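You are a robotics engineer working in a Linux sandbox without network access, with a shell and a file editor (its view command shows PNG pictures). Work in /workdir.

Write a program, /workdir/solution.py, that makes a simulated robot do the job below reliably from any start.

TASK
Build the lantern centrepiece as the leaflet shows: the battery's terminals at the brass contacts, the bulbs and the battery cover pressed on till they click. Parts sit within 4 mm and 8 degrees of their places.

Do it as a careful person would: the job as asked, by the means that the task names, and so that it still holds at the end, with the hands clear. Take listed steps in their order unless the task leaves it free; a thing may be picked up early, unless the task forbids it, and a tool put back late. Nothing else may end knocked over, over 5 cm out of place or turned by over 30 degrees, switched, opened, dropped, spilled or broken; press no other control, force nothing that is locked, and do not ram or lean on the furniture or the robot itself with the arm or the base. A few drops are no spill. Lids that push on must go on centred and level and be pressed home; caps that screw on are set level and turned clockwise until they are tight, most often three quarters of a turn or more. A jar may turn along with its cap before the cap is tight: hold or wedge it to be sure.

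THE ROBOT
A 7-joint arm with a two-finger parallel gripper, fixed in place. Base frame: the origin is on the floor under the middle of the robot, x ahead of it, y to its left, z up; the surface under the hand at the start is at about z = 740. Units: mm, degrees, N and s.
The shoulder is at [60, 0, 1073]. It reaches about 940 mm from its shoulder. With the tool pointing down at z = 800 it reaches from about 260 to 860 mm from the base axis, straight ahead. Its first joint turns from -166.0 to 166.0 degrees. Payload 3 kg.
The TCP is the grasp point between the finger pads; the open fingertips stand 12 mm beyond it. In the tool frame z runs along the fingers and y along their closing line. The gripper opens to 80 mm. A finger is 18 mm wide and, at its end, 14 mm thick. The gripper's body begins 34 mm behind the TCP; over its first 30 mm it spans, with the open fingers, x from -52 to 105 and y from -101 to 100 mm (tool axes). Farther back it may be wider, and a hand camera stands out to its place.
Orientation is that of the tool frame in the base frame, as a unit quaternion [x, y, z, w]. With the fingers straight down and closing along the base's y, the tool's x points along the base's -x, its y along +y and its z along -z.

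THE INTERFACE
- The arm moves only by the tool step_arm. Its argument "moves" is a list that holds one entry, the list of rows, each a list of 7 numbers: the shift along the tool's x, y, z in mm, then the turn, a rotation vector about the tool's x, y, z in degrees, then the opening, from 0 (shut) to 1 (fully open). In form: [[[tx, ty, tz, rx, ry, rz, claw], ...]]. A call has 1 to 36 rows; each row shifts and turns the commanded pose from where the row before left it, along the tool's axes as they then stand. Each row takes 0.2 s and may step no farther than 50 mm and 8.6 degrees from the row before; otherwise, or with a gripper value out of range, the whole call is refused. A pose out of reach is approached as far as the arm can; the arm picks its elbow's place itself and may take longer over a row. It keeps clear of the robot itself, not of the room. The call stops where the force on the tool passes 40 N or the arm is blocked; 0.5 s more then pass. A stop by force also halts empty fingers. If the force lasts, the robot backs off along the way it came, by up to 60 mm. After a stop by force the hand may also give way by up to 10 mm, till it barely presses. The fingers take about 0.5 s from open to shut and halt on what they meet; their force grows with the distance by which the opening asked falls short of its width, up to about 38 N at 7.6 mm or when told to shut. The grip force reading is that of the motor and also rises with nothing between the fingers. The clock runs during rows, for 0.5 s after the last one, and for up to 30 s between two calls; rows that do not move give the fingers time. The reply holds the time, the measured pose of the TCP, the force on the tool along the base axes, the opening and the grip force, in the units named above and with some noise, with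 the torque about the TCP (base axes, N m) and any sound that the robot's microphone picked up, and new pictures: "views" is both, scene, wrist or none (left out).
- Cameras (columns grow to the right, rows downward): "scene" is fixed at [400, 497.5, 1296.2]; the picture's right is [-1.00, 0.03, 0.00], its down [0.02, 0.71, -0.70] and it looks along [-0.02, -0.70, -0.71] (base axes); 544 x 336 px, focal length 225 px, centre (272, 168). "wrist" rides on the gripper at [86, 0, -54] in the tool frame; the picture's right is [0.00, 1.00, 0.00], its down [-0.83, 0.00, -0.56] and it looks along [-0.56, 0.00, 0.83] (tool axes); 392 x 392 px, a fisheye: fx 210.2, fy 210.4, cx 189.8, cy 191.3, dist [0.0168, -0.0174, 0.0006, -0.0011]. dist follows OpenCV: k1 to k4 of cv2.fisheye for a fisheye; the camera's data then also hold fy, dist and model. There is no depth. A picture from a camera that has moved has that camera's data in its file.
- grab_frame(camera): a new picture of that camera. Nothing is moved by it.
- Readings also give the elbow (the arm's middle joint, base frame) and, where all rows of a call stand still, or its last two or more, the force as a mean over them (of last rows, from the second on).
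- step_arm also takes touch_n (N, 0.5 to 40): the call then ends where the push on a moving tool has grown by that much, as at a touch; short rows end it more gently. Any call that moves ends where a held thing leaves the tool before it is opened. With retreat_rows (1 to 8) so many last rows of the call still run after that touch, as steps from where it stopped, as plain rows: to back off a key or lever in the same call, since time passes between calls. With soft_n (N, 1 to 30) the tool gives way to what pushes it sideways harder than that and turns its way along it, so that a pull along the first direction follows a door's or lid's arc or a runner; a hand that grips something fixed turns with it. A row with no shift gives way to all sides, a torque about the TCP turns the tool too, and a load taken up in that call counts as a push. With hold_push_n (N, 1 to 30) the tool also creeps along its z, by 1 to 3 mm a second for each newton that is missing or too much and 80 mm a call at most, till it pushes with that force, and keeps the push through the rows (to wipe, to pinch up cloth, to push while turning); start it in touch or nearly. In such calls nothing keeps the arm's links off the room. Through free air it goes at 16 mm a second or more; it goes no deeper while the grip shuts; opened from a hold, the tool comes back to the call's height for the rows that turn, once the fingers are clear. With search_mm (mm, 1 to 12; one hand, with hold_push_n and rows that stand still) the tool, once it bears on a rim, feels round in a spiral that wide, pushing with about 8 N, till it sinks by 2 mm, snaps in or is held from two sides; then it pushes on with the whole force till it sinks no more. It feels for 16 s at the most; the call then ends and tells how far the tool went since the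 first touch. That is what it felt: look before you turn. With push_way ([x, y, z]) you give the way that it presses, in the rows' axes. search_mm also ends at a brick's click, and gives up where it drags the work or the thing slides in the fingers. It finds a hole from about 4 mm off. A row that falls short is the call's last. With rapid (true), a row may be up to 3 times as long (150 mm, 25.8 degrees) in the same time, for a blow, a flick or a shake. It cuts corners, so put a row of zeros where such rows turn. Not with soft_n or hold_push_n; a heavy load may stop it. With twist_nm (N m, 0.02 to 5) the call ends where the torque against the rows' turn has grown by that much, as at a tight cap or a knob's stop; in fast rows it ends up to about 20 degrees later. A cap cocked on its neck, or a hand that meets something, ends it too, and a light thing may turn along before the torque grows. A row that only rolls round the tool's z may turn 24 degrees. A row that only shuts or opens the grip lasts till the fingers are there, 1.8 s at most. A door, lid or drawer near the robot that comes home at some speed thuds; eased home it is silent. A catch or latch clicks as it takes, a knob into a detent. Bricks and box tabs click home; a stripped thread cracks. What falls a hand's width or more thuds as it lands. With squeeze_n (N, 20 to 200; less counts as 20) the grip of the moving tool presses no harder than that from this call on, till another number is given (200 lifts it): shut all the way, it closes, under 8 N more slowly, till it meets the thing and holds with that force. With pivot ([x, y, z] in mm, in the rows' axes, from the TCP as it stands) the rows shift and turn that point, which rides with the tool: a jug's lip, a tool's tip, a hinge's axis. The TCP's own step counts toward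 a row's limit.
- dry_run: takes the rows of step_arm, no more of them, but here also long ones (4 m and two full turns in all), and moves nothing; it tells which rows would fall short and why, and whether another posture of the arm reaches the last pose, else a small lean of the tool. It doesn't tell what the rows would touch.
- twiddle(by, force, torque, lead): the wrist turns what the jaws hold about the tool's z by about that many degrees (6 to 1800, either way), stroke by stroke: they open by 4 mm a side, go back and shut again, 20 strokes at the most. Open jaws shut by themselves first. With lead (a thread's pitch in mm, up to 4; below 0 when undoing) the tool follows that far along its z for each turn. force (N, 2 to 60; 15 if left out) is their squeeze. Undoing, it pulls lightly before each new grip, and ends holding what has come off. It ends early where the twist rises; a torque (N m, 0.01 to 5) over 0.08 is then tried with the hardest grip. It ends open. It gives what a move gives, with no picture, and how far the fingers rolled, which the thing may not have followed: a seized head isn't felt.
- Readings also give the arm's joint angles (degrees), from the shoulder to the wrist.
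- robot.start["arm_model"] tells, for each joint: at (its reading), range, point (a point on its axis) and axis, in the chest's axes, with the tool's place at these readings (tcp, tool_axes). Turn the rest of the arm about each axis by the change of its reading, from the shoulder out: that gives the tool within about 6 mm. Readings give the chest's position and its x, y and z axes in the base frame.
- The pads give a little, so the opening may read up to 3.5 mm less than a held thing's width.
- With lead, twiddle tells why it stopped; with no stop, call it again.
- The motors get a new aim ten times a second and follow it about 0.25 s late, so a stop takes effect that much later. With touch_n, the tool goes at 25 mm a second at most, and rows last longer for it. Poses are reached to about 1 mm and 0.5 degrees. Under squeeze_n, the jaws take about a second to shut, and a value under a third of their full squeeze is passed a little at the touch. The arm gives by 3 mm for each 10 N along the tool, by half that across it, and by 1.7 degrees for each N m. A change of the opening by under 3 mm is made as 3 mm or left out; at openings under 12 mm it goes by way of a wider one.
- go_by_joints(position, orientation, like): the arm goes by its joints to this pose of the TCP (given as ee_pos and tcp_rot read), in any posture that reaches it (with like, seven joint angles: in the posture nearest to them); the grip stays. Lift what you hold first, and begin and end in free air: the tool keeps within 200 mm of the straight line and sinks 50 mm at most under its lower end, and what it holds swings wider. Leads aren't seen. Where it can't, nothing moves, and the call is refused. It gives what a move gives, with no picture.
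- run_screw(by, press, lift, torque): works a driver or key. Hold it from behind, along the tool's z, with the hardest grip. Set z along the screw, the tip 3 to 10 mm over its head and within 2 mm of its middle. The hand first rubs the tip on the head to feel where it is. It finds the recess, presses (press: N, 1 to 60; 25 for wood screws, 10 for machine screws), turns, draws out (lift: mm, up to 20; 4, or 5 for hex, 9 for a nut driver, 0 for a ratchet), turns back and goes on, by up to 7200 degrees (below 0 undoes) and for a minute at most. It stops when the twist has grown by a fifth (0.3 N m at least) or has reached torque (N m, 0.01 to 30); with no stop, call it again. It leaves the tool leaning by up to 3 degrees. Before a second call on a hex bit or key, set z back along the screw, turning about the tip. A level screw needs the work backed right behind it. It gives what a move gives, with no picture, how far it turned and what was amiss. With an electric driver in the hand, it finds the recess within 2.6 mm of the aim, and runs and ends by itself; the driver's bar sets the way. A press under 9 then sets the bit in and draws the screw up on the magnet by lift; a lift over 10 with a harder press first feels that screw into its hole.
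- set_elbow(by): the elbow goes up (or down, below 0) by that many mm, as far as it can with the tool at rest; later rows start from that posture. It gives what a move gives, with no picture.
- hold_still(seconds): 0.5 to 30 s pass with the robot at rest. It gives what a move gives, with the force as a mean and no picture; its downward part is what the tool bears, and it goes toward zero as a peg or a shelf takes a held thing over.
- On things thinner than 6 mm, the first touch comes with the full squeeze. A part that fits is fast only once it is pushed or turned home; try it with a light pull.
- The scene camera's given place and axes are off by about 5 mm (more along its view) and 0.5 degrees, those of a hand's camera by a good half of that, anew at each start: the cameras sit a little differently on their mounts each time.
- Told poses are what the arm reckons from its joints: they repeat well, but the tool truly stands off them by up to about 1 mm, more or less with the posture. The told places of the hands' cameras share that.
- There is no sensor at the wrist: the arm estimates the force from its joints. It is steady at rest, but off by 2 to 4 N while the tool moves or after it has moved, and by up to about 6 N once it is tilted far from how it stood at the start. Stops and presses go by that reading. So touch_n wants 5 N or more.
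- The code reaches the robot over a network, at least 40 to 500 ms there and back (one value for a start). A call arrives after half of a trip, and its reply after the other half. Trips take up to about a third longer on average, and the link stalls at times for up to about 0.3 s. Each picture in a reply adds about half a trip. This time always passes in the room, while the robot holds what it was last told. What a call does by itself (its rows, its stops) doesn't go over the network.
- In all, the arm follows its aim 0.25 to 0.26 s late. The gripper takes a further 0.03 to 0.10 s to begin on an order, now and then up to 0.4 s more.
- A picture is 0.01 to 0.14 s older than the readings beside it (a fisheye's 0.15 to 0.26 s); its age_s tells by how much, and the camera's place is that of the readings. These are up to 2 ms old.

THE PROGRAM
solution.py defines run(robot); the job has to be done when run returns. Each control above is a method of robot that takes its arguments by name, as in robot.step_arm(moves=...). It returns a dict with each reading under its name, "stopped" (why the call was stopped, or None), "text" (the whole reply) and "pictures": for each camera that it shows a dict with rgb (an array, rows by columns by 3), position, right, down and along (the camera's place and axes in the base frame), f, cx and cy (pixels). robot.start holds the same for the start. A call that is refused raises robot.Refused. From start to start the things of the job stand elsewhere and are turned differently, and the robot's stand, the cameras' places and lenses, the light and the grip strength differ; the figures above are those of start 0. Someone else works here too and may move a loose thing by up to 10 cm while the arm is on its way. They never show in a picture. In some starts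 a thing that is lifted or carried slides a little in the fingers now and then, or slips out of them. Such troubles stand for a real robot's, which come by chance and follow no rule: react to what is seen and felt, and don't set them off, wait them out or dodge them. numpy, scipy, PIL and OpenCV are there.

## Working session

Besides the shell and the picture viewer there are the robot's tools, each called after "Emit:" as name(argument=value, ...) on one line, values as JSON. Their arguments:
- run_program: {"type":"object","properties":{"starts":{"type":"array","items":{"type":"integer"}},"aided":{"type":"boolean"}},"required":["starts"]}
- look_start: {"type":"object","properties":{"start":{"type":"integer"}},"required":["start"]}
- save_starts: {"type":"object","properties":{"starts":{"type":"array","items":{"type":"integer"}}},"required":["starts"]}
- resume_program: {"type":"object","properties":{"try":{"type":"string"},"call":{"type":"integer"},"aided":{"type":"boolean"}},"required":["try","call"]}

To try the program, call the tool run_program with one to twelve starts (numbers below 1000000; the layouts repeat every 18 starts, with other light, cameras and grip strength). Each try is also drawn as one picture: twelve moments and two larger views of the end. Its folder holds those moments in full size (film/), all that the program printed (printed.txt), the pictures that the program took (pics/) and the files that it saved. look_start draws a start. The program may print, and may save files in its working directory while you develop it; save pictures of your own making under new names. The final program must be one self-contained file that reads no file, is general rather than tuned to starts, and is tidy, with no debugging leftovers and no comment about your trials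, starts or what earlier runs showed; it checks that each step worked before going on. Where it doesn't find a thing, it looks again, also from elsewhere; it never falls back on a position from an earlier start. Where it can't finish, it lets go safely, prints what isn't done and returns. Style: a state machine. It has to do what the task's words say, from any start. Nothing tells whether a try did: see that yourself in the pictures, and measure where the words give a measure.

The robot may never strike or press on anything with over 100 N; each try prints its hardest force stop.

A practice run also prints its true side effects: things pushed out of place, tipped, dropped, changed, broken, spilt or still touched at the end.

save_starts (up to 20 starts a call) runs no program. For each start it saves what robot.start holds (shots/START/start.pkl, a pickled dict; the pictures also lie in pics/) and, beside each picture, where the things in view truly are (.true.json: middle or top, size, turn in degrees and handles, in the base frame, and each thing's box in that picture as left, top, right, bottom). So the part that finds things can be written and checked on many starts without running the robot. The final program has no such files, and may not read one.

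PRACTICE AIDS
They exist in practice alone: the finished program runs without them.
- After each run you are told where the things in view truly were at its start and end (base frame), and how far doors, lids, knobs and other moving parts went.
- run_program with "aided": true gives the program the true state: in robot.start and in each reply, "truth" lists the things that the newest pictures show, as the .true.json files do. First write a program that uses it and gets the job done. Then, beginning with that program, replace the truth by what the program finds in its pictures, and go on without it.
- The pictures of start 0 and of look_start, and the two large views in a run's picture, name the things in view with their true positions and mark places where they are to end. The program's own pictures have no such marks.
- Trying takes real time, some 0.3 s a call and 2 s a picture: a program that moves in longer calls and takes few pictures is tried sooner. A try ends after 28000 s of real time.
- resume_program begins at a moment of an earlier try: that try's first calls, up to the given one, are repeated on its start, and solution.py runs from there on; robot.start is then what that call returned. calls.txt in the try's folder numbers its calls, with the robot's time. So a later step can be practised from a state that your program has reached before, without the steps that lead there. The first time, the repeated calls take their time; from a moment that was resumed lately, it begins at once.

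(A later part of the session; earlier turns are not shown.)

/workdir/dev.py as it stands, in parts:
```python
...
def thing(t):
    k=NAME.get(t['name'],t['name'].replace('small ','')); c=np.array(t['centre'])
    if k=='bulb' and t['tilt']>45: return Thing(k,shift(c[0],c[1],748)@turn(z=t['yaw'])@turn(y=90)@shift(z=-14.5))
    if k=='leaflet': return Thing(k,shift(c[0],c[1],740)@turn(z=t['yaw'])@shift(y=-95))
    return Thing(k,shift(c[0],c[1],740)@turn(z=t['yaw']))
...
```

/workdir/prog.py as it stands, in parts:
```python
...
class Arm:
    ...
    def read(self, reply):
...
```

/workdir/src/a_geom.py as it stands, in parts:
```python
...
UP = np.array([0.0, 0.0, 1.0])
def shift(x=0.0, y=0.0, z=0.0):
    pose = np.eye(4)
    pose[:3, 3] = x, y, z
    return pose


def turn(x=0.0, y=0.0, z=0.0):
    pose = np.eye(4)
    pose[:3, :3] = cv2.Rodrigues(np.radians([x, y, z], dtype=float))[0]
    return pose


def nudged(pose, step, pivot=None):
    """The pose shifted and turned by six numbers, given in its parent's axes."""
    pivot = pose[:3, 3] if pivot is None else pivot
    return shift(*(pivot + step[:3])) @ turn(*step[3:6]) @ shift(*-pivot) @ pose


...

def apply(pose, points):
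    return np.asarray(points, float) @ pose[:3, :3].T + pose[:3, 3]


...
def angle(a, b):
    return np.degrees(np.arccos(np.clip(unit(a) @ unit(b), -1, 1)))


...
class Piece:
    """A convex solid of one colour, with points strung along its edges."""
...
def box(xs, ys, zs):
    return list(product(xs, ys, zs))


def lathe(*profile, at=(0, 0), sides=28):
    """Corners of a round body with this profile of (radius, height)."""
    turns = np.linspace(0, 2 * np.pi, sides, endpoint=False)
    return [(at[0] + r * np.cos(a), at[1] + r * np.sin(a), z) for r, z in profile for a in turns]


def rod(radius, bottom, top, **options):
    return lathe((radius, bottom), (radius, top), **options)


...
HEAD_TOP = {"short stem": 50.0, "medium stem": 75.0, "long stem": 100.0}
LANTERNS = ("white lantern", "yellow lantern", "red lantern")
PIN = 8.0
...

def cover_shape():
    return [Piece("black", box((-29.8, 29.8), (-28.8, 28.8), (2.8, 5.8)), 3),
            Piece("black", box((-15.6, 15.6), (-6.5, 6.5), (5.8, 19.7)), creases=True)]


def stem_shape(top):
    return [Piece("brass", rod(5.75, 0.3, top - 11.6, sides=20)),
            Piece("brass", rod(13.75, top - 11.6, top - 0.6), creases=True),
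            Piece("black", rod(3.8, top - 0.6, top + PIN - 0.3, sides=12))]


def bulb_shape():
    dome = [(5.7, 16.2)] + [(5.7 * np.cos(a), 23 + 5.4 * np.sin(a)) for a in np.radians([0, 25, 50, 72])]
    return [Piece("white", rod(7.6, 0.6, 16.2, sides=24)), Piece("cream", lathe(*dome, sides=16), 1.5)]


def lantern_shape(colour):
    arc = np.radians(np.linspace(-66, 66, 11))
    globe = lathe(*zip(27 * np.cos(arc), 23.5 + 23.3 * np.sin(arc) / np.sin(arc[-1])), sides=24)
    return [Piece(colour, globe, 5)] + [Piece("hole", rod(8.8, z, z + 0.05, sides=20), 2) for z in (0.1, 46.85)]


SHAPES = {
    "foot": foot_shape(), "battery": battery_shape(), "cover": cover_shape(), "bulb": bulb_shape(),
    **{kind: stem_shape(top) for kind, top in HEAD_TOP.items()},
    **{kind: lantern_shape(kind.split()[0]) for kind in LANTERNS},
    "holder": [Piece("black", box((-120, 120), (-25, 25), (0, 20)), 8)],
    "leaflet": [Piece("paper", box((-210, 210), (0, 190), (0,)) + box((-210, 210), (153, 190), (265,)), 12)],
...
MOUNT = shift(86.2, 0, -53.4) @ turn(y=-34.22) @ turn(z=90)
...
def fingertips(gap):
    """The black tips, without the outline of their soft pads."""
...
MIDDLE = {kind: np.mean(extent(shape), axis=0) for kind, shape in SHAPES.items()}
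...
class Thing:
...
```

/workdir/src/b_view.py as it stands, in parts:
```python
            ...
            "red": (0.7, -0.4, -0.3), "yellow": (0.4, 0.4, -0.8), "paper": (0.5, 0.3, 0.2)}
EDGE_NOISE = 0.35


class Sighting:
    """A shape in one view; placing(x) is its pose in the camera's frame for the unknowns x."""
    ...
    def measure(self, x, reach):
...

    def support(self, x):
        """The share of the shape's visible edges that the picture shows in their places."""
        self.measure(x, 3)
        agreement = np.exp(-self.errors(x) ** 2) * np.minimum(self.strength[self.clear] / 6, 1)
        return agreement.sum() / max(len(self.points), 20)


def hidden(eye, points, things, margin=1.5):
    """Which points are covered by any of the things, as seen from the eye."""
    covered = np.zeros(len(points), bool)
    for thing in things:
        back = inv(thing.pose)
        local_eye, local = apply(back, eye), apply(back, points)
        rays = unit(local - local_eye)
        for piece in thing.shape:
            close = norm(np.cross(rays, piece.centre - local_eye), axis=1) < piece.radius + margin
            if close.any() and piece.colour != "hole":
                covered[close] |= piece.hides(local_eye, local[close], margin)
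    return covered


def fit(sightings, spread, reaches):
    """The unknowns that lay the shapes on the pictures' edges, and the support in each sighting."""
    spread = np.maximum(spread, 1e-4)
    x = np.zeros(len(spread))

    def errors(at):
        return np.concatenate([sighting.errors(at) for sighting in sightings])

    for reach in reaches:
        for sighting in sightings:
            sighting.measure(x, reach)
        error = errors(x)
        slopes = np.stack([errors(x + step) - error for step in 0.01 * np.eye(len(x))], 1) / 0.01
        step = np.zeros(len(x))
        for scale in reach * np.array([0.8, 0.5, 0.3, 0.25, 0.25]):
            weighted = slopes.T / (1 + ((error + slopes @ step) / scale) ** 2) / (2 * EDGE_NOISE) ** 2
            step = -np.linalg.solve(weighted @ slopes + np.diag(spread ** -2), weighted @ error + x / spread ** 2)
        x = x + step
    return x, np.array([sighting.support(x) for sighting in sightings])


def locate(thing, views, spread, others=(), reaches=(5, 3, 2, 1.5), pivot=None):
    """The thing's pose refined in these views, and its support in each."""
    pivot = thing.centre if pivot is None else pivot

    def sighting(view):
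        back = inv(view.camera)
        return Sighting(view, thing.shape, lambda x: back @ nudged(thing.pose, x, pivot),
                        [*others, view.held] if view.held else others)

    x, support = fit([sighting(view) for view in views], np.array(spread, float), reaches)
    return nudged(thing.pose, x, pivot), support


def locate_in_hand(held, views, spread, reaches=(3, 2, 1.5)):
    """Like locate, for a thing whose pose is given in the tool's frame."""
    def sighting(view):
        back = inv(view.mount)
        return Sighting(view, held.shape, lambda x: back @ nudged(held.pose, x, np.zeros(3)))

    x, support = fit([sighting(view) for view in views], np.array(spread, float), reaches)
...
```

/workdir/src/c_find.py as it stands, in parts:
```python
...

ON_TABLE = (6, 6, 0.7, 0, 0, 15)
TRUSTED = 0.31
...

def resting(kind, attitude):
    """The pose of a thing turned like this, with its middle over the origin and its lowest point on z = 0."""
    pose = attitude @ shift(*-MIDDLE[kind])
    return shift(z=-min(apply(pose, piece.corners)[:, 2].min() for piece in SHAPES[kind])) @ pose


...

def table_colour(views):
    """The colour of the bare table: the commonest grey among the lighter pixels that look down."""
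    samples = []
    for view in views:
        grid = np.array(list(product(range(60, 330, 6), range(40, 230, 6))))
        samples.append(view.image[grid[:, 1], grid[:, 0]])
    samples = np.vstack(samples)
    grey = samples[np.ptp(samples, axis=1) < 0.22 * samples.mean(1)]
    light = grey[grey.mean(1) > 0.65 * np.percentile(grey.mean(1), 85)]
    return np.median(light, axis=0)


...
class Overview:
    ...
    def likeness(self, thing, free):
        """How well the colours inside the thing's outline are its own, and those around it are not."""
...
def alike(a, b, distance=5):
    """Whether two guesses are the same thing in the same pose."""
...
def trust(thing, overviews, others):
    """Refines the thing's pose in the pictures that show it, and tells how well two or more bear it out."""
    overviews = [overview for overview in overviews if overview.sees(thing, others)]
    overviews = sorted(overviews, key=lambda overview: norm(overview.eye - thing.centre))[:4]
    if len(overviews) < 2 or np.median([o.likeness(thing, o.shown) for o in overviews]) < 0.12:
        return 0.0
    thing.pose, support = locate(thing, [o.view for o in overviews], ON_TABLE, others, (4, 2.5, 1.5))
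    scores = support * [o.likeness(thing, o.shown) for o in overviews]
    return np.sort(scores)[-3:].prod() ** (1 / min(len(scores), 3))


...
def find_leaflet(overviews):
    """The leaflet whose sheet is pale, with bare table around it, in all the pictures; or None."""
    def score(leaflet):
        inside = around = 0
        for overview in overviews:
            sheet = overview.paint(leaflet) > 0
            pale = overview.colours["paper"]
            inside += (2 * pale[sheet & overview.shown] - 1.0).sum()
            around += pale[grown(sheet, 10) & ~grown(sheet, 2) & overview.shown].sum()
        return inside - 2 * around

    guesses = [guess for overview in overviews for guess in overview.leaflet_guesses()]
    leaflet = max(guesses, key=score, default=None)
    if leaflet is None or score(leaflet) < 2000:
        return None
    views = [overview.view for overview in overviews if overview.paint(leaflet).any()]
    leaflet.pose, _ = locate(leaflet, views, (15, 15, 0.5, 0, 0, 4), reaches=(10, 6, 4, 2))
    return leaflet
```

View /workdir/v/a.png

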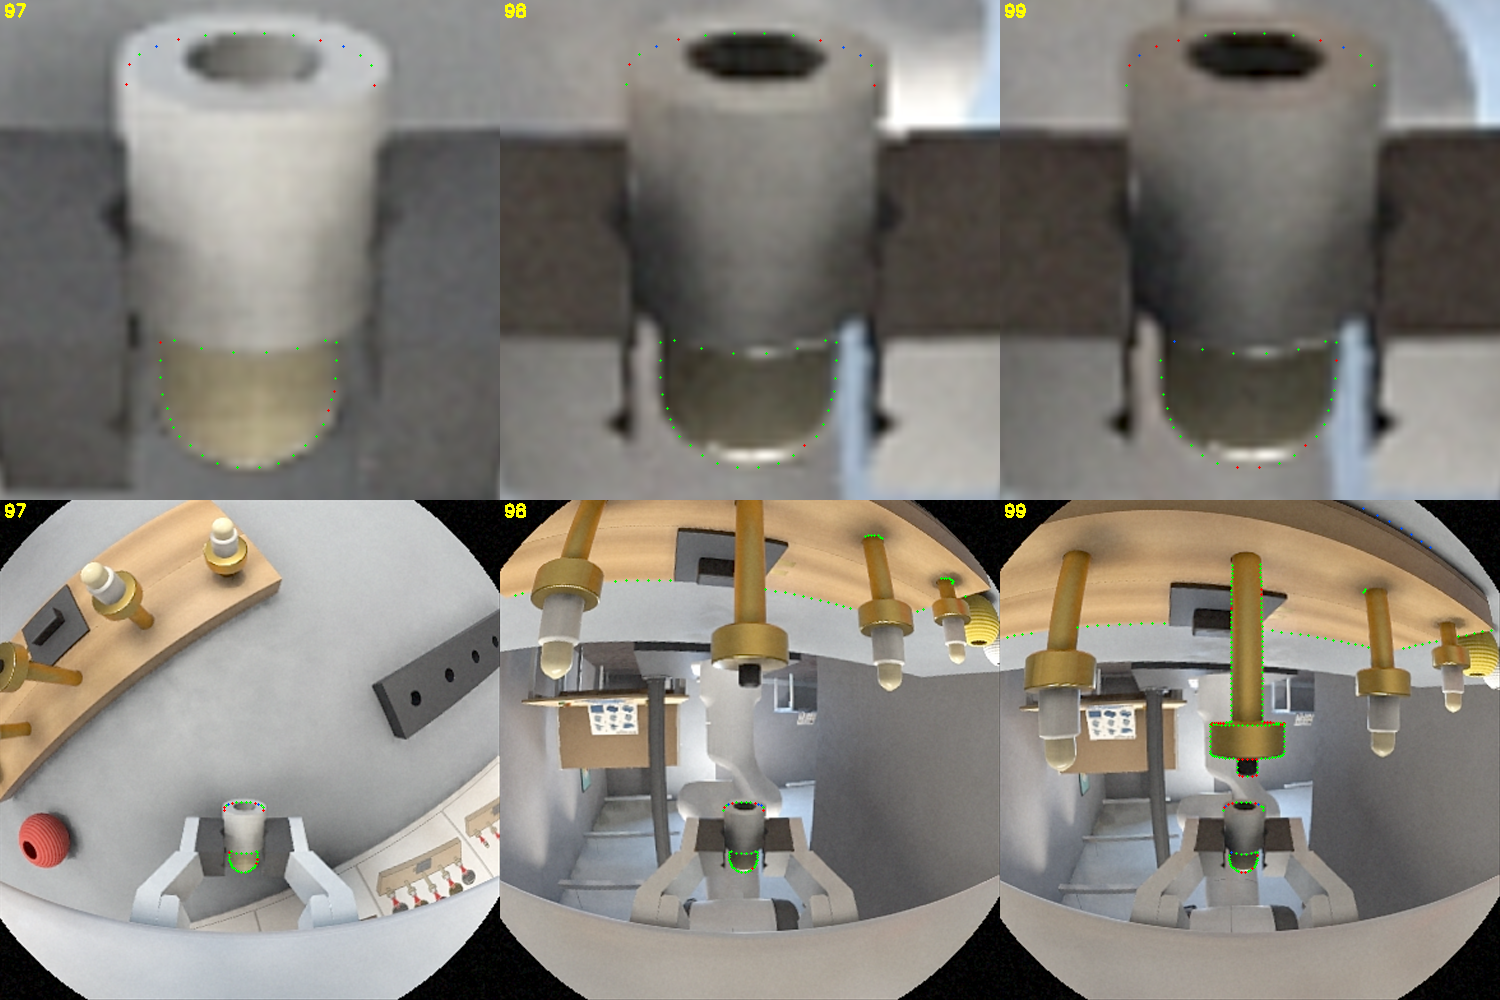

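```bash
cd /workdir && cp -r src src_v1 && cat > ed.py <<'E'
def sub(f,a,b):
    f='/workdir/src/'+f; s=open(f).read(); assert s.count(a)==1,(f,a,s.count(a)); open(f,'w').write(s.replace(a,b))
def between(f,a,b,new):
    f='/workdir/src/'+f; s=open(f).read(); i=s.index(a); j=s.index(b,i) if b else len(s); open(f,'w').write(s[:i]+new+s[j:])
E
python3 - <<'E'
from ed import *
between('a_geom.py','def cover_shape','SHAPES = {','''def cover_shape():
    return [Piece("black", box((-29.8, 29.8), (-28.8, 28.8), (3.5, 6.5)), 3),
            Piece("black", box((-15.5, 15.5), (-6.55, 6.55), (6.5, 20.1)), creases=True)]


def stem_shape(top):
    return [Piece("brass", rod(5.75, 0.3, top - 11.6, sides=20)),
            Piece("brass", rod(13.6, top - 11.6, top - 0.3), creases=True),
            Piece("black", rod(3.8, top - 0.3, top + PIN - 0.5, sides=12))]


def bulb_shape():
    dome = [(6.05, 16.3)] + [(6.05 * np.cos(a), 23 + 5.6 * np.sin(a)) for a in np.radians([0, 25, 50, 72])]
    return [Piece("white", rod(7.85, 0.3, 16.3, sides=24)), Piece("cream", lathe(*dome, sides=16), 1.5),
            Piece("hole", rod(4.1, 0.2, 0.25, sides=16), 1.5)]


def lantern_shape(colour):
    arc = np.radians(np.linspace(-66, 66, 11))
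    globe = lathe(*zip(27.2 * np.cos(arc), 23.5 + 23.15 * np.sin(arc) / np.sin(arc[-1])), sides=24)
    return [Piece(colour, globe, 5)] + [Piece("hole", rod(9, z, z + 0.05, sides=20)) for z in (0.25, 46.7)]


''')
sub('b_view.py','EDGE_NOISE = 0.35\n','# Pixels; far more than one edge point\'s scatter, since neighbours err alike.\nEDGE_NOISE = 1.8\n')
between('b_view.py','    def support(self, x):','def hidden','''
def support(sightings, x):
    """The share of the shapes' visible edges that the pictures show in their places."""
    agreement = 0.0
    for sighting in sightings:
        sighting.measure(x, 3)
        agreement += np.exp(-sighting.errors(x) ** 2) @ np.minimum(sighting.strength[sighting.clear] / 6, 1)
    return agreement / max(sum(len(sighting.points) for sighting in sightings), 20)


''')
between('b_view.py','def fit(',None,'''def fit(sightings, spread, reaches):
    """The unknowns that lay the shapes on the pictures' edges; `spread` is how far they may be from zero."""
    spread = np.maximum(spread, 1e-4)
    x = np.zeros(len(spread))

    def errors(at):
        return np.concatenate([sighting.errors(at) for sighting in sightings])

    for reach in reaches:
        for sighting in sightings:
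            sighting.measure(x, reach)
        error = errors(x)
        slopes = np.stack([errors(x + step) - error for step in 0.01 * np.eye(len(x))], 1) / 0.01
        step = np.zeros(len(x))
        for scale in reach * np.array([0.8, 0.5, 0.3, 0.25, 0.25]):
            weighted = slopes.T / (1 + ((error + slopes @ step) / scale) ** 2) / EDGE_NOISE ** 2
            step = -np.linalg.solve(weighted @ slopes + np.diag(spread ** -2), weighted @ error + x / spread ** 2)
        x = x + step
    return x


def locate(thing, views, spread, others=(), reaches=(4, 2.5, 1.5), pivot=None, riders=()):
    """The thing's pose refined in these views, and its support in each. Riders move along with it."""
    pivot = thing.centre if pivot is None else pivot
    group = [thing, *riders]

    def sighting(view, member):
        back = inv(view.camera)
        covers = [other for other in {*others, *group, view.held} if other and other is not member]
        return Sighting(view, member.shape, lambda x: back @ nudged(member.pose, x, pivot), covers)

    rows = [[sighting(view, member) for member in group] for view in views]
    x = fit(sum(rows, []), spread, reaches)
    return nudged(thing.pose, x, pivot), np.array([support(row, x) for row in rows])


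def locate_in_hand(held, view, spread, reaches=(3, 2, 1.5)):
    """Like locate, for one view of a thing whose pose is given in the tool's frame."""
    back = inv(view.mount)
    sightings = [Sighting(view, held.shape, lambda x: back @ nudged(held.pose, x, np.zeros(3)))]
    x = fit(sightings, spread, reaches)
    return nudged(held.pose, x, np.zeros(3)), support(sightings, x)


def search_in_hand(held, view):
    """The pose that fits best if the thing has slid or pivoted between the pads, and its support."""
    def fits(base, shifts, turns, reaches):
        for x, z, pivoted in product(shifts, shifts, turns):
            guess = Thing(held.kind, shift(x, 0, z) @ turn(y=pivoted) @ base)
            yield locate_in_hand(guess, view, (3, 0.3, 3, 0.4, 8, 0.4), reaches)

    def nearest_good(found):
        pose, share = found
        moved = pose @ inv(held.pose)
        return share - norm(moved[:3, 3]) / 100 - angle(moved[:3, 2], UP) / 250

    rough, _ = max(fits(held.pose, (-9, -4.5, 0, 4.5, 9), range(-27, 28, 9), (5, 2.5)), key=nearest_good)
    return max(fits(rough, (0,), (-3, 0, 3), (4, 2.5, 1.5)), key=nearest_good)


def calibrate(foot, views):
    """The camera's true mount and the foot's pose, from the fingertips and the foot seen from all sides."""
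    def of_foot(view):
        return Sighting(view, foot.shape, lambda x: inv(view.tool @ nudged(MOUNT, x)) @ nudged(foot.pose, x[6:]))

    feet = [of_foot(view) for view in views]
    tips = [Sighting(view, fingertips(round(view.gap)), lambda x: inv(nudged(MOUNT, x)), hand_hides=False)
            for view in views]
    x = fit(feet + tips, (8, 8, 8, 0.8, 0.8, 0.8, 12, 12, 5, 0, 0, 8), (12, 8, 5, 3, 2, 1.5, 1.5))
    return nudged(MOUNT, x), nudged(foot.pose, x[6:]), support(feet, x)


''')
sub('c_find.py','ON_TABLE = (6, 6, 0.7, 0, 0, 15)','ON_TABLE = (12, 12, 1, 0, 0, 30)')
between('c_find.py','def resting(kind','def table_colour','''def lying(kind, lean):
    """The pose of a thing tipped over by this angle, with its lowest point on z = 0."""
    pose = turn(y=lean) @ shift(*-MIDDLE[kind])
    return shift(z=-min(apply(pose, piece.corners)[:, 2].min() for piece in SHAPES[kind])) @ pose


@lru_cache(maxsize=None)
def resting_poses(kind):
    """The ways in which a kind may rest with its middle over the origin: (pose, does its turn show)."""
    upright = shift(*-MIDDLE[kind][:2])
    if kind in HEAD_TOP:
        return [(upright, False), (lying(kind, 90 - np.degrees(np.arctan(8 / (HEAD_TOP[kind] - 12)))), True)]
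    if kind == "bulb" or kind in LANTERNS:
        return [(upright, False), (lying(kind, 90), True)]
    return [(upright, True)]


''')
sub('c_find.py','''    thing.pose, support = locate(thing, [o.view for o in overviews], ON_TABLE, others, (4, 2.5, 1.5))
    scores = support * [o.likeness(thing, o.shown) for o in overviews]
''','''    pose, shares = locate(thing, [o.view for o in overviews], ON_TABLE, others)
    scores = shares * [o.likeness(Thing(thing.kind, pose), o.shown) for o in overviews]
    thing.pose = slid(thing.pose, pose)
''')
sub('c_find.py','(15, 15, 0.5, 0, 0, 4)','(35, 35, 1, 0, 0, 10)')
sub('a_geom.py','def apply(pose','''def slid(old, new):
    """The new pose at the height of the old one."""
    return shift(z=old[2, 3] - new[2, 3]) @ new


def apply(pose''')
E
cat src/e_plan.py | sed -n 1,5p
```

```text
# ---------------------------------------------------------------- grips and free space

GATE = 105
TIP_CORNERS = np.array(box((-9, 9), (0,), (-6, 12)), float)
```

```bash
cd /workdir; ls; wc -l src/*.py; cat build.sh ed.py; cat src/a_geom.py
```

```text
build.sh
cam.py
d0.npy
dev.py
dims.py
ed.py
ex1.py
ex2.py
ex3.py
ex4.py
ex5.py
exlib.py
la.py
lg.sh
lv.py
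m_foot.py
m_parts.py
meas.py
mont.py
pics
prog.py
runs
shots
solution.py
src
src_v1
start0
t0.py
t1.py
t10.py
t11.py
t12.py
t13.py
t14.py
t15.py
t16.py
t17.py
t18.py
t2.py
t3.py
t4.py
t5.py
t6.py
t7.py
t8.py
t9.py
tail.py
v
  231 src/a_geom.py
  211 src/b_view.py
  273 src/c_find.py
  116 src/d_arm.py
  197 src/e_plan.py
  533 src/f_job.py
 1561 total
#!/bin/sh
cd /workdir; cat src/[a-y]_*.py > prog.py; cp prog.py solution.py; for f in "$@"; do cat $f >> solution.py; done
def sub(f,a,b):
    f='/workdir/src/'+f; s=open(f).read(); assert s.count(a)==1,(f,a,s.count(a)); open(f,'w').write(s.replace(a,b))
def between(f,a,b,new):
    f='/workdir/src/'+f; s=open(f).read(); i=s.index(a); j=s.index(b,i) if b else len(s); open(f,'w').write(s[:i]+new+s[j:])
"""Builds the lantern centrepiece: battery, cover, stems, bulbs, lanterns.

The hand camera finds the parts by colour and fits their known shapes to the
edges in its pictures. A state machine then fetches, fits and checks one part
after the other. Poses are 4 x 4 matrices in the base frame (mm, degrees).
"""
from collections import Counter
from dataclasses import dataclass
from enum import Enum, auto
from functools import lru_cache
from itertools import product

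import cv2
import numpy as np
from numpy.linalg import inv, norm
from scipy.spatial import ConvexHull, KDTree
from scipy.spatial.transform import Rotation

# ---------------------------------------------------------------- poses

UP = np.array([0.0, 0.0, 1.0])


def shift(x=0.0, y=0.0, z=0.0):
    pose = np.eye(4)
    pose[:3, 3] = x, y, z
    return pose


def turn(x=0.0, y=0.0, z=0.0):
    pose = np.eye(4)
    pose[:3, :3] = cv2.Rodrigues(np.radians([x, y, z], dtype=float))[0]
    return pose


def nudged(pose, step, pivot=None):
    """The pose shifted and turned by six numbers, given in its parent's axes."""
    pivot = pose[:3, 3] if pivot is None else pivot
    return shift(*(pivot + step[:3])) @ turn(*step[3:6]) @ shift(*-pivot) @ pose


def difference(start, end):
    """The six numbers that nudge one pose into the other."""
    spin = Rotation.from_matrix(end[:3, :3] @ start[:3, :3].T).as_rotvec(degrees=True)
    return np.r_[end[:3, 3] - start[:3, 3], spin]


def slid(old, new):
    """The new pose at the height of the old one."""
    return shift(z=old[2, 3] - new[2, 3]) @ new


def apply(pose, points):
    return np.asarray(points, float) @ pose[:3, :3].T + pose[:3, 3]


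def unit(vectors):
    return vectors / np.maximum(norm(vectors, axis=-1, keepdims=True), 1e-9)


def heading(vector):
    return np.degrees(np.arctan2(vector[1], vector[0]))


def angle(a, b):
    return np.degrees(np.arccos(np.clip(unit(a) @ unit(b), -1, 1)))


def hand(yaw, tilt=0.0):
    """Fingers down and the camera looking toward yaw; a positive tilt raises the camera."""
    return turn(z=yaw) @ turn(y=180 + tilt)


# ---------------------------------------------------------------- shapes

class Piece:
    """A convex solid of one colour, with points strung along its edges."""

    def __init__(self, colour, corners, spacing=2.0, creases=False):
        self.colour, self.corners = colour, np.array(corners, float)
        self.centre = (self.corners.min(0) + self.corners.max(0)) / 2
        self.radius = norm(self.corners - self.centre, axis=1).max()
        hull = ConvexHull(self.corners)
        self.planes = np.unique(hull.equations.round(5), axis=0)
        edges = []
        for face, others in enumerate(hull.neighbors):
            for k, other in enumerate(others):
                planes = hull.equations[[face, other]]
                bend = planes[0, :3] @ planes[1, :3]
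                if other < face or bend > 0.9999:
                    continue
                a, b = self.corners[np.delete(hull.simplices[face], k)]
                count = round(norm(b - a) / spacing + 0.25)
                for along in (np.arange(count) + 0.5) / max(count, 1):
                    edges.append((a + (b - a) * along, unit(b - a), planes, creases and bend < 0.5))
        self.points, self.tangents, self.faces, self.crease = map(np.array, zip(*edges))

    def outline(self, eye):
        """Edge points that show from the eye, their tangents, and which are creases."""
        front = (self.faces @ np.r_[eye, 1] > 0).sum(1)
        keep = (front == 1) | (front == 2) & self.crease
        points, tangents = self.points[keep], self.tangents[keep]
        sense = np.sign((np.cross(tangents, points - eye) * (points - self.centre)).sum(1))
        return points, tangents * sense[:, None], front[keep] == 2

    def hides(self, eye, points, margin=0.02):
        """Which of the points lie in or behind this piece, as seen from the eye."""
        near = self.planes @ np.r_[eye, 1] - margin
        far = points @ self.planes[:, :3].T + self.planes[:, 3] - margin
        with np.errstate(divide="ignore", invalid="ignore"):
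            crossing = near / (near - far)
        enters = np.where(near > 0, crossing, 0).max(1)
        leaves = np.where(far > 0, crossing, 1).min(1)
        return ~((near > 0) & (far > 0)).any(1) & (enters <= leaves)


def box(xs, ys, zs):
    return list(product(xs, ys, zs))


def lathe(*profile, at=(0, 0), sides=28):
    """Corners of a round body with this profile of (radius, height)."""
    turns = np.linspace(0, 2 * np.pi, sides, endpoint=False)
    return [(at[0] + r * np.cos(a), at[1] + r * np.sin(a), z) for r, z in profile for a in turns]


def rod(radius, bottom, top, **options):
    return lathe((radius, bottom), (radius, top), **options)


TABLE = 740.0
FOOT_TOP = 27.8
SOCKET_FLOOR = 7.8
HOLES = [(x, 30.4) for x in (-140, -70, 0, 70, 140)]
POCKET_Y = -22.5
HEAD_TOP = {"short stem": 50.0, "medium stem": 75.0, "long stem": 100.0}
LANTERNS = ("white lantern", "yellow lantern", "red lantern")
PIN = 8.0


def foot_shape():
    face = FOOT_TOP + 0.05, FOOT_TOP + 0.1
    holes = [Piece("hole", rod(6, *face, at=hole, sides=20)) for hole in HOLES]
    pocket = [Piece("hole", box((-x, x), (POCKET_Y - y, POCKET_Y + y), face), 4)
              for x, y in ((25.5, 14), (13, 25))]
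    return [Piece("wood", box((-169.7, 169.7), (-57.35, 57.35), (0, FOOT_TOP)), 8)] + holes + pocket


def battery_shape():
    return [Piece("navy", box((-23.3, 20.5), (-12.55, 12.55), (0.3, 16)), creases=True),
            Piece("yellow", box((8.5, 20.8), (-12.8, 12.8), (16.05, 16.1)))]


def cover_shape():
    return [Piece("black", box((-29.8, 29.8), (-28.8, 28.8), (3.5, 6.5)), 3),
            Piece("black", box((-15.5, 15.5), (-6.55, 6.55), (6.5, 20.1)), creases=True)]


def stem_shape(top):
    return [Piece("brass", rod(5.75, 0.3, top - 11.6, sides=20)),
            Piece("brass", rod(13.6, top - 11.6, top - 0.3), creases=True),
            Piece("black", rod(3.8, top - 0.3, top + PIN - 0.5, sides=12))]


def bulb_shape():
    dome = [(6.05, 16.3)] + [(6.05 * np.cos(a), 23 + 5.6 * np.sin(a)) for a in np.radians([0, 25, 50, 72])]
    return [Piece("white", rod(7.85, 0.3, 16.3, sides=24)), Piece("cream", lathe(*dome, sides=16), 1.5),
            Piece("hole", rod(4.1, 0.2, 0.25, sides=16), 1.5)]


def lantern_shape(colour):
    arc = np.radians(np.linspace(-66, 66, 11))
    globe = lathe(*zip(27.2 * np.cos(arc), 23.5 + 23.15 * np.sin(arc) / np.sin(arc[-1])), sides=24)
    return [Piece(colour, globe, 5)] + [Piece("hole", rod(9, z, z + 0.05, sides=20)) for z in (0.25, 46.7)]


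SHAPES = {
    "foot": foot_shape(), "battery": battery_shape(), "cover": cover_shape(), "bulb": bulb_shape(),
    **{kind: stem_shape(top) for kind, top in HEAD_TOP.items()},
    **{kind: lantern_shape(kind.split()[0]) for kind in LANTERNS},
    "holder": [Piece("black", box((-120, 120), (-25, 25), (0, 20)), 8)],
    "leaflet": [Piece("paper", box((-210, 210), (0, 190), (0,)) + box((-210, 210), (153, 190), (265,)), 12)],
}

MOUNT = shift(86.2, 0, -53.4) @ turn(y=-34.22) @ turn(z=90)


@lru_cache(maxsize=None)
def fingertips(gap):
    """The black tips, without the outline of their soft pads."""
    pieces = []
    for side in (-1, 1):
        y = side * (gap / 2 + np.array([0, 3.2, 8.9]))
        pieces += [Piece("black", box((-9.8, 9.4), y[[0, 2]], (-4.25, 9.6)), 1.2),
                   Piece(None, box((-10, 9.5), y[:2] - [0.1 * side, 0], (-4.4, 9.7)), 10)]
    return pieces


@lru_cache(maxsize=None)
def hand_shape(gap):
    """The hand as its own camera sees it."""
    pieces = [Piece("hand", box((-40, 22), (-400, 400), (-90, -33)), 50)]
    for side in (-1, 1):
        y = side * (gap / 2 + np.array([0, 14, 10, 27]))
        pieces += [Piece("hand", box((-9, 9), y[:2], (-6, 9.6)), 10),
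                   Piece("hand", box((-9, 9), y[[2, 1]], (-5,)) + box((-9, 9), y[2:], (-24, -34)), 10)]
    return pieces


def extent(shape):
    corners = np.vstack([piece.corners for piece in shape])
    return corners.min(0), corners.max(0)


MIDDLE = {kind: np.mean(extent(shape), axis=0) for kind, shape in SHAPES.items()}


@dataclass(eq=False)
class Thing:
    kind: str
    pose: np.ndarray

    @property
    def shape(self):
        return SHAPES[self.kind]

    @property
    def centre(self):
        return apply(self.pose, MIDDLE[self.kind])
```

```bash
cd /workdir; cat src/b_view.py
```

```text
# ---------------------------------------------------------------- pictures

class View:
    """One picture of the hand camera, with the poses of the tool and of what it held."""

    def __init__(self, picture, gap, mount, held=None):
        self.image = np.asarray(picture["rgb"], np.float32)
        self.focal = np.array([picture["f"], picture["fy"]])
        self.middle = np.array([picture["cx"], picture["cy"]])
        self.dist = picture["dist"]
        told = shift(*picture["position"])
        axes = np.array([picture["right"], picture["down"], picture["along"]]).T
        told[:3, :3] = Rotation.from_matrix(axes).as_matrix()
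        self.tool = told @ inv(MOUNT)
        self.gap, self.mount = gap, mount
        self.held = held and Thing(held.kind, self.tool @ held.pose)

    @property
    def camera(self):
        return self.tool @ self.mount

    def pixels(self, points):
        """Where points, given in the camera's frame, fall in the picture."""
        radial = np.maximum(norm(points[..., :2], axis=-1), 1e-9)
        theta = np.arctan2(radial, points[..., 2])
        bent = theta * np.polyval([*self.dist[::-1], 1], theta ** 2)
        return self.middle + self.focal * points[..., :2] * (bent / radial)[..., None]

    def rays(self, pixels):
        """The directions, in the camera's frame, that these pixels look along."""
        flat = (np.asarray(pixels, float) - self.middle) / self.focal
        theta = bent = norm(flat, axis=-1, keepdims=True)
        for _ in range(3):
            theta = bent / np.polyval([*self.dist[::-1], 1], theta ** 2)
        return np.concatenate([unit(flat) * np.sin(theta), np.cos(theta)], axis=-1)

    def on_level(self, pixels, z):
        """Where the rays of these pixels meet the level z."""
        eye, rays = self.camera[:3, 3], self.rays(pixels) @ self.camera[:3, :3].T
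        return eye + rays * (z - eye[2]) / np.minimum(rays[..., 2:], -0.02)

    def shows(self, points, hand_hides=True):
        """Which points of the camera's frame are in the picture and clear of the hand."""
        pixels = self.pixels(points)
        shown = ((pixels > 4) & (pixels < np.array(self.image.shape[1::-1]) - 5)).all(1)
        shown &= norm(pixels - self.middle, axis=1) < 1.02 * self.focal[0]
        if hand_hides:
            beyond = apply(self.mount, 1000 * unit(points))
            for piece in hand_shape(round(self.gap)):
                shown &= ~piece.hides(self.mount[:3, 3], beyond, 1.0)
        return shown

    def edge_offsets(self, pixels, normals, contrast, reach):
        """How far along its normal the nearest clear edge lies from each pixel, and its strength."""
        steps = np.arange(-reach - 1.5, reach + 1.51, 0.25)
        sideways = normals[:, ::-1] * [1, -1]
        profile = 0
        for side in (-0.8, 0, 0.8):
            at = ((pixels + side * sideways)[:, None] + normals[:, None] * steps[:, None]).astype(np.float32)
            profile = profile + cv2.remap(self.image, at[..., 0], at[..., 1], cv2.INTER_CUBIC) / 3
        slope, steps = (profile[:, :-6] - profile[:, 6:]) / 1.5, steps[3:-3]
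        strength = np.where(contrast.any(1)[:, None], (slope * contrast[:, None]).sum(2), norm(slope, axis=2) / 1.7)
        before, here, after = strength[:, :-2], strength[:, 1:-1], strength[:, 2:]
        peaks = np.where((here >= before) & (here > after), here, 0)
        best = (peaks * np.exp(-(steps[1:-1] / reach) ** 2)).argmax(1)
        before, here, after, peak = (a[np.arange(len(best)), best] for a in (before, here, after, peaks))
        fine = 0.5 * (before - after) / np.minimum(before - 2 * here + after, -1e-6)
        return steps[best + 1] + 0.25 * np.clip(fine, -1, 1), peak


# Weights of red, green and blue by which a colour stands out; other colours take any edge.
CONTRAST = {"wood": (0.8, 0, -0.8), "hole": (-0.5, -0.4, -0.1), "black": (-0.33, -0.33, -0.33),
            "red": (0.7, -0.4, -0.3), "yellow": (0.4, 0.4, -0.8), "paper": (0.5, 0.3, 0.2)}
# Pixels; far more than one edge point's scatter, since neighbours err alike.
EDGE_NOISE = 1.8


class Sighting:
    """A shape in one view; placing(x) is its pose in the camera's frame for the unknowns x."""

    def __init__(self, view, shape, placing, others=(), hand_hides=True):
        self.view, self.shape, self.placing = view, shape, placing
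        self.others, self.hand_hides = others, hand_hides

    def measure(self, x, reach):
        pose = self.placing(x)
        eye = inv(pose)[:3, 3]
        found = []
        for piece in (piece for piece in self.shape if piece.colour):
            points, tangents, crease = piece.outline(eye)
            keep = np.ones(len(points), bool)
            for other in self.shape:
                if other is not piece:
                    keep &= ~other.hides(eye, points)
            contrast = np.outer(~crease, CONTRAST.get(piece.colour, (0, 0, 0)))
            found.append(np.hstack([points, tangents, contrast])[keep])
        found = np.vstack(found)
        seen = apply(pose, found[:, :3])
        keep = self.view.shows(seen, self.hand_hides)
        keep &= ~hidden(self.view.camera[:3, 3], apply(self.view.camera, seen), self.others)
        self.points, tangents, contrast = np.hsplit(found[keep], 3)
        self.found = self.normals = np.zeros((0, 2))
        self.strength = np.zeros(0)
        if keep.any():
            pixels = self.view.pixels(seen[keep])
            along = unit(self.view.pixels(apply(pose, self.points + 0.1 * tangents)) - pixels)
            self.normals = along[:, ::-1] * [1, -1]
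            offsets, self.strength = self.view.edge_offsets(pixels, self.normals, contrast, reach)
            self.found = pixels + self.normals * offsets[:, None]
        self.clear = self.strength > 2.0

    def errors(self, x):
        pixels = self.view.pixels(apply(self.placing(x), self.points))
        return ((pixels - self.found) * self.normals).sum(1)[self.clear]


def support(sightings, x):
    """The share of the shapes' visible edges that the pictures show in their places."""
    agreement = 0.0
    for sighting in sightings:
        sighting.measure(x, 3)
        agreement += np.exp(-sighting.errors(x) ** 2) @ np.minimum(sighting.strength[sighting.clear] / 6, 1)
    return agreement / max(sum(len(sighting.points) for sighting in sightings), 20)


def hidden(eye, points, things, margin=1.5):
    """Which points are covered by any of the things, as seen from the eye."""
    covered = np.zeros(len(points), bool)
    for thing in things:
        back = inv(thing.pose)
        local_eye, local = apply(back, eye), apply(back, points)
        rays = unit(local - local_eye)
        for piece in thing.shape:
            close = norm(np.cross(rays, piece.centre - local_eye), axis=1) < piece.radius + margin
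            if close.any() and piece.colour != "hole":
                covered[close] |= piece.hides(local_eye, local[close], margin)
    return covered


def fit(sightings, spread, reaches):
    """The unknowns that lay the shapes on the pictures' edges; `spread` is how far they may be from zero."""
    spread = np.maximum(spread, 1e-4)
    x = np.zeros(len(spread))

    def errors(at):
        return np.concatenate([sighting.errors(at) for sighting in sightings])

    for reach in reaches:
        for sighting in sightings:
            sighting.measure(x, reach)
        error = errors(x)
        slopes = np.stack([errors(x + step) - error for step in 0.01 * np.eye(len(x))], 1) / 0.01
        step = np.zeros(len(x))
        for scale in reach * np.array([0.8, 0.5, 0.3, 0.25, 0.25]):
            weighted = slopes.T / (1 + ((error + slopes @ step) / scale) ** 2) / EDGE_NOISE ** 2
            step = -np.linalg.solve(weighted @ slopes + np.diag(spread ** -2), weighted @ error + x / spread ** 2)
        x = x + step
    return x


def locate(thing, views, spread, others=(), reaches=(4, 2.5, 1.5), pivot=None, riders=()):
    """The thing's pose refined in these views, and its support in each. Riders move along with it."""
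    pivot = thing.centre if pivot is None else pivot
    group = [thing, *riders]

    def sighting(view, member):
        back = inv(view.camera)
        covers = [other for other in {*others, *group, view.held} if other and other is not member]
        return Sighting(view, member.shape, lambda x: back @ nudged(member.pose, x, pivot), covers)

    rows = [[sighting(view, member) for member in group] for view in views]
    x = fit(sum(rows, []), spread, reaches)
    return nudged(thing.pose, x, pivot), np.array([support(row, x) for row in rows])


def locate_in_hand(held, view, spread, reaches=(3, 2, 1.5)):
    """Like locate, for one view of a thing whose pose is given in the tool's frame."""
    back = inv(view.mount)
    sightings = [Sighting(view, held.shape, lambda x: back @ nudged(held.pose, x, np.zeros(3)))]
    x = fit(sightings, spread, reaches)
    return nudged(held.pose, x, np.zeros(3)), support(sightings, x)


def search_in_hand(held, view):
    """The pose that fits best if the thing has slid or pivoted between the pads, and its support."""
    def fits(base, shifts, turns, reaches):
        for x, z, pivoted in product(shifts, shifts, turns):
            guess = Thing(held.kind, shift(x, 0, z) @ turn(y=pivoted) @ base)
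            yield locate_in_hand(guess, view, (3, 0.3, 3, 0.4, 8, 0.4), reaches)

    def nearest_good(found):
        pose, share = found
        moved = pose @ inv(held.pose)
        return share - norm(moved[:3, 3]) / 100 - angle(moved[:3, 2], UP) / 250

    rough, _ = max(fits(held.pose, (-9, -4.5, 0, 4.5, 9), range(-27, 28, 9), (5, 2.5)), key=nearest_good)
    return max(fits(rough, (0,), (-3, 0, 3), (4, 2.5, 1.5)), key=nearest_good)


def calibrate(foot, views):
    """The camera's true mount and the foot's pose, from the fingertips and the foot seen from all sides."""
    def of_foot(view):
        return Sighting(view, foot.shape, lambda x: inv(view.tool @ nudged(MOUNT, x)) @ nudged(foot.pose, x[6:]))

    feet = [of_foot(view) for view in views]
    tips = [Sighting(view, fingertips(round(view.gap)), lambda x: inv(nudged(MOUNT, x)), hand_hides=False)
            for view in views]
    x = fit(feet + tips, (8, 8, 8, 0.8, 0.8, 0.8, 12, 12, 5, 0, 0, 8), (12, 8, 5, 3, 2, 1.5, 1.5))
    return nudged(MOUNT, x), nudged(foot.pose, x[6:]), support(feet, x)
```

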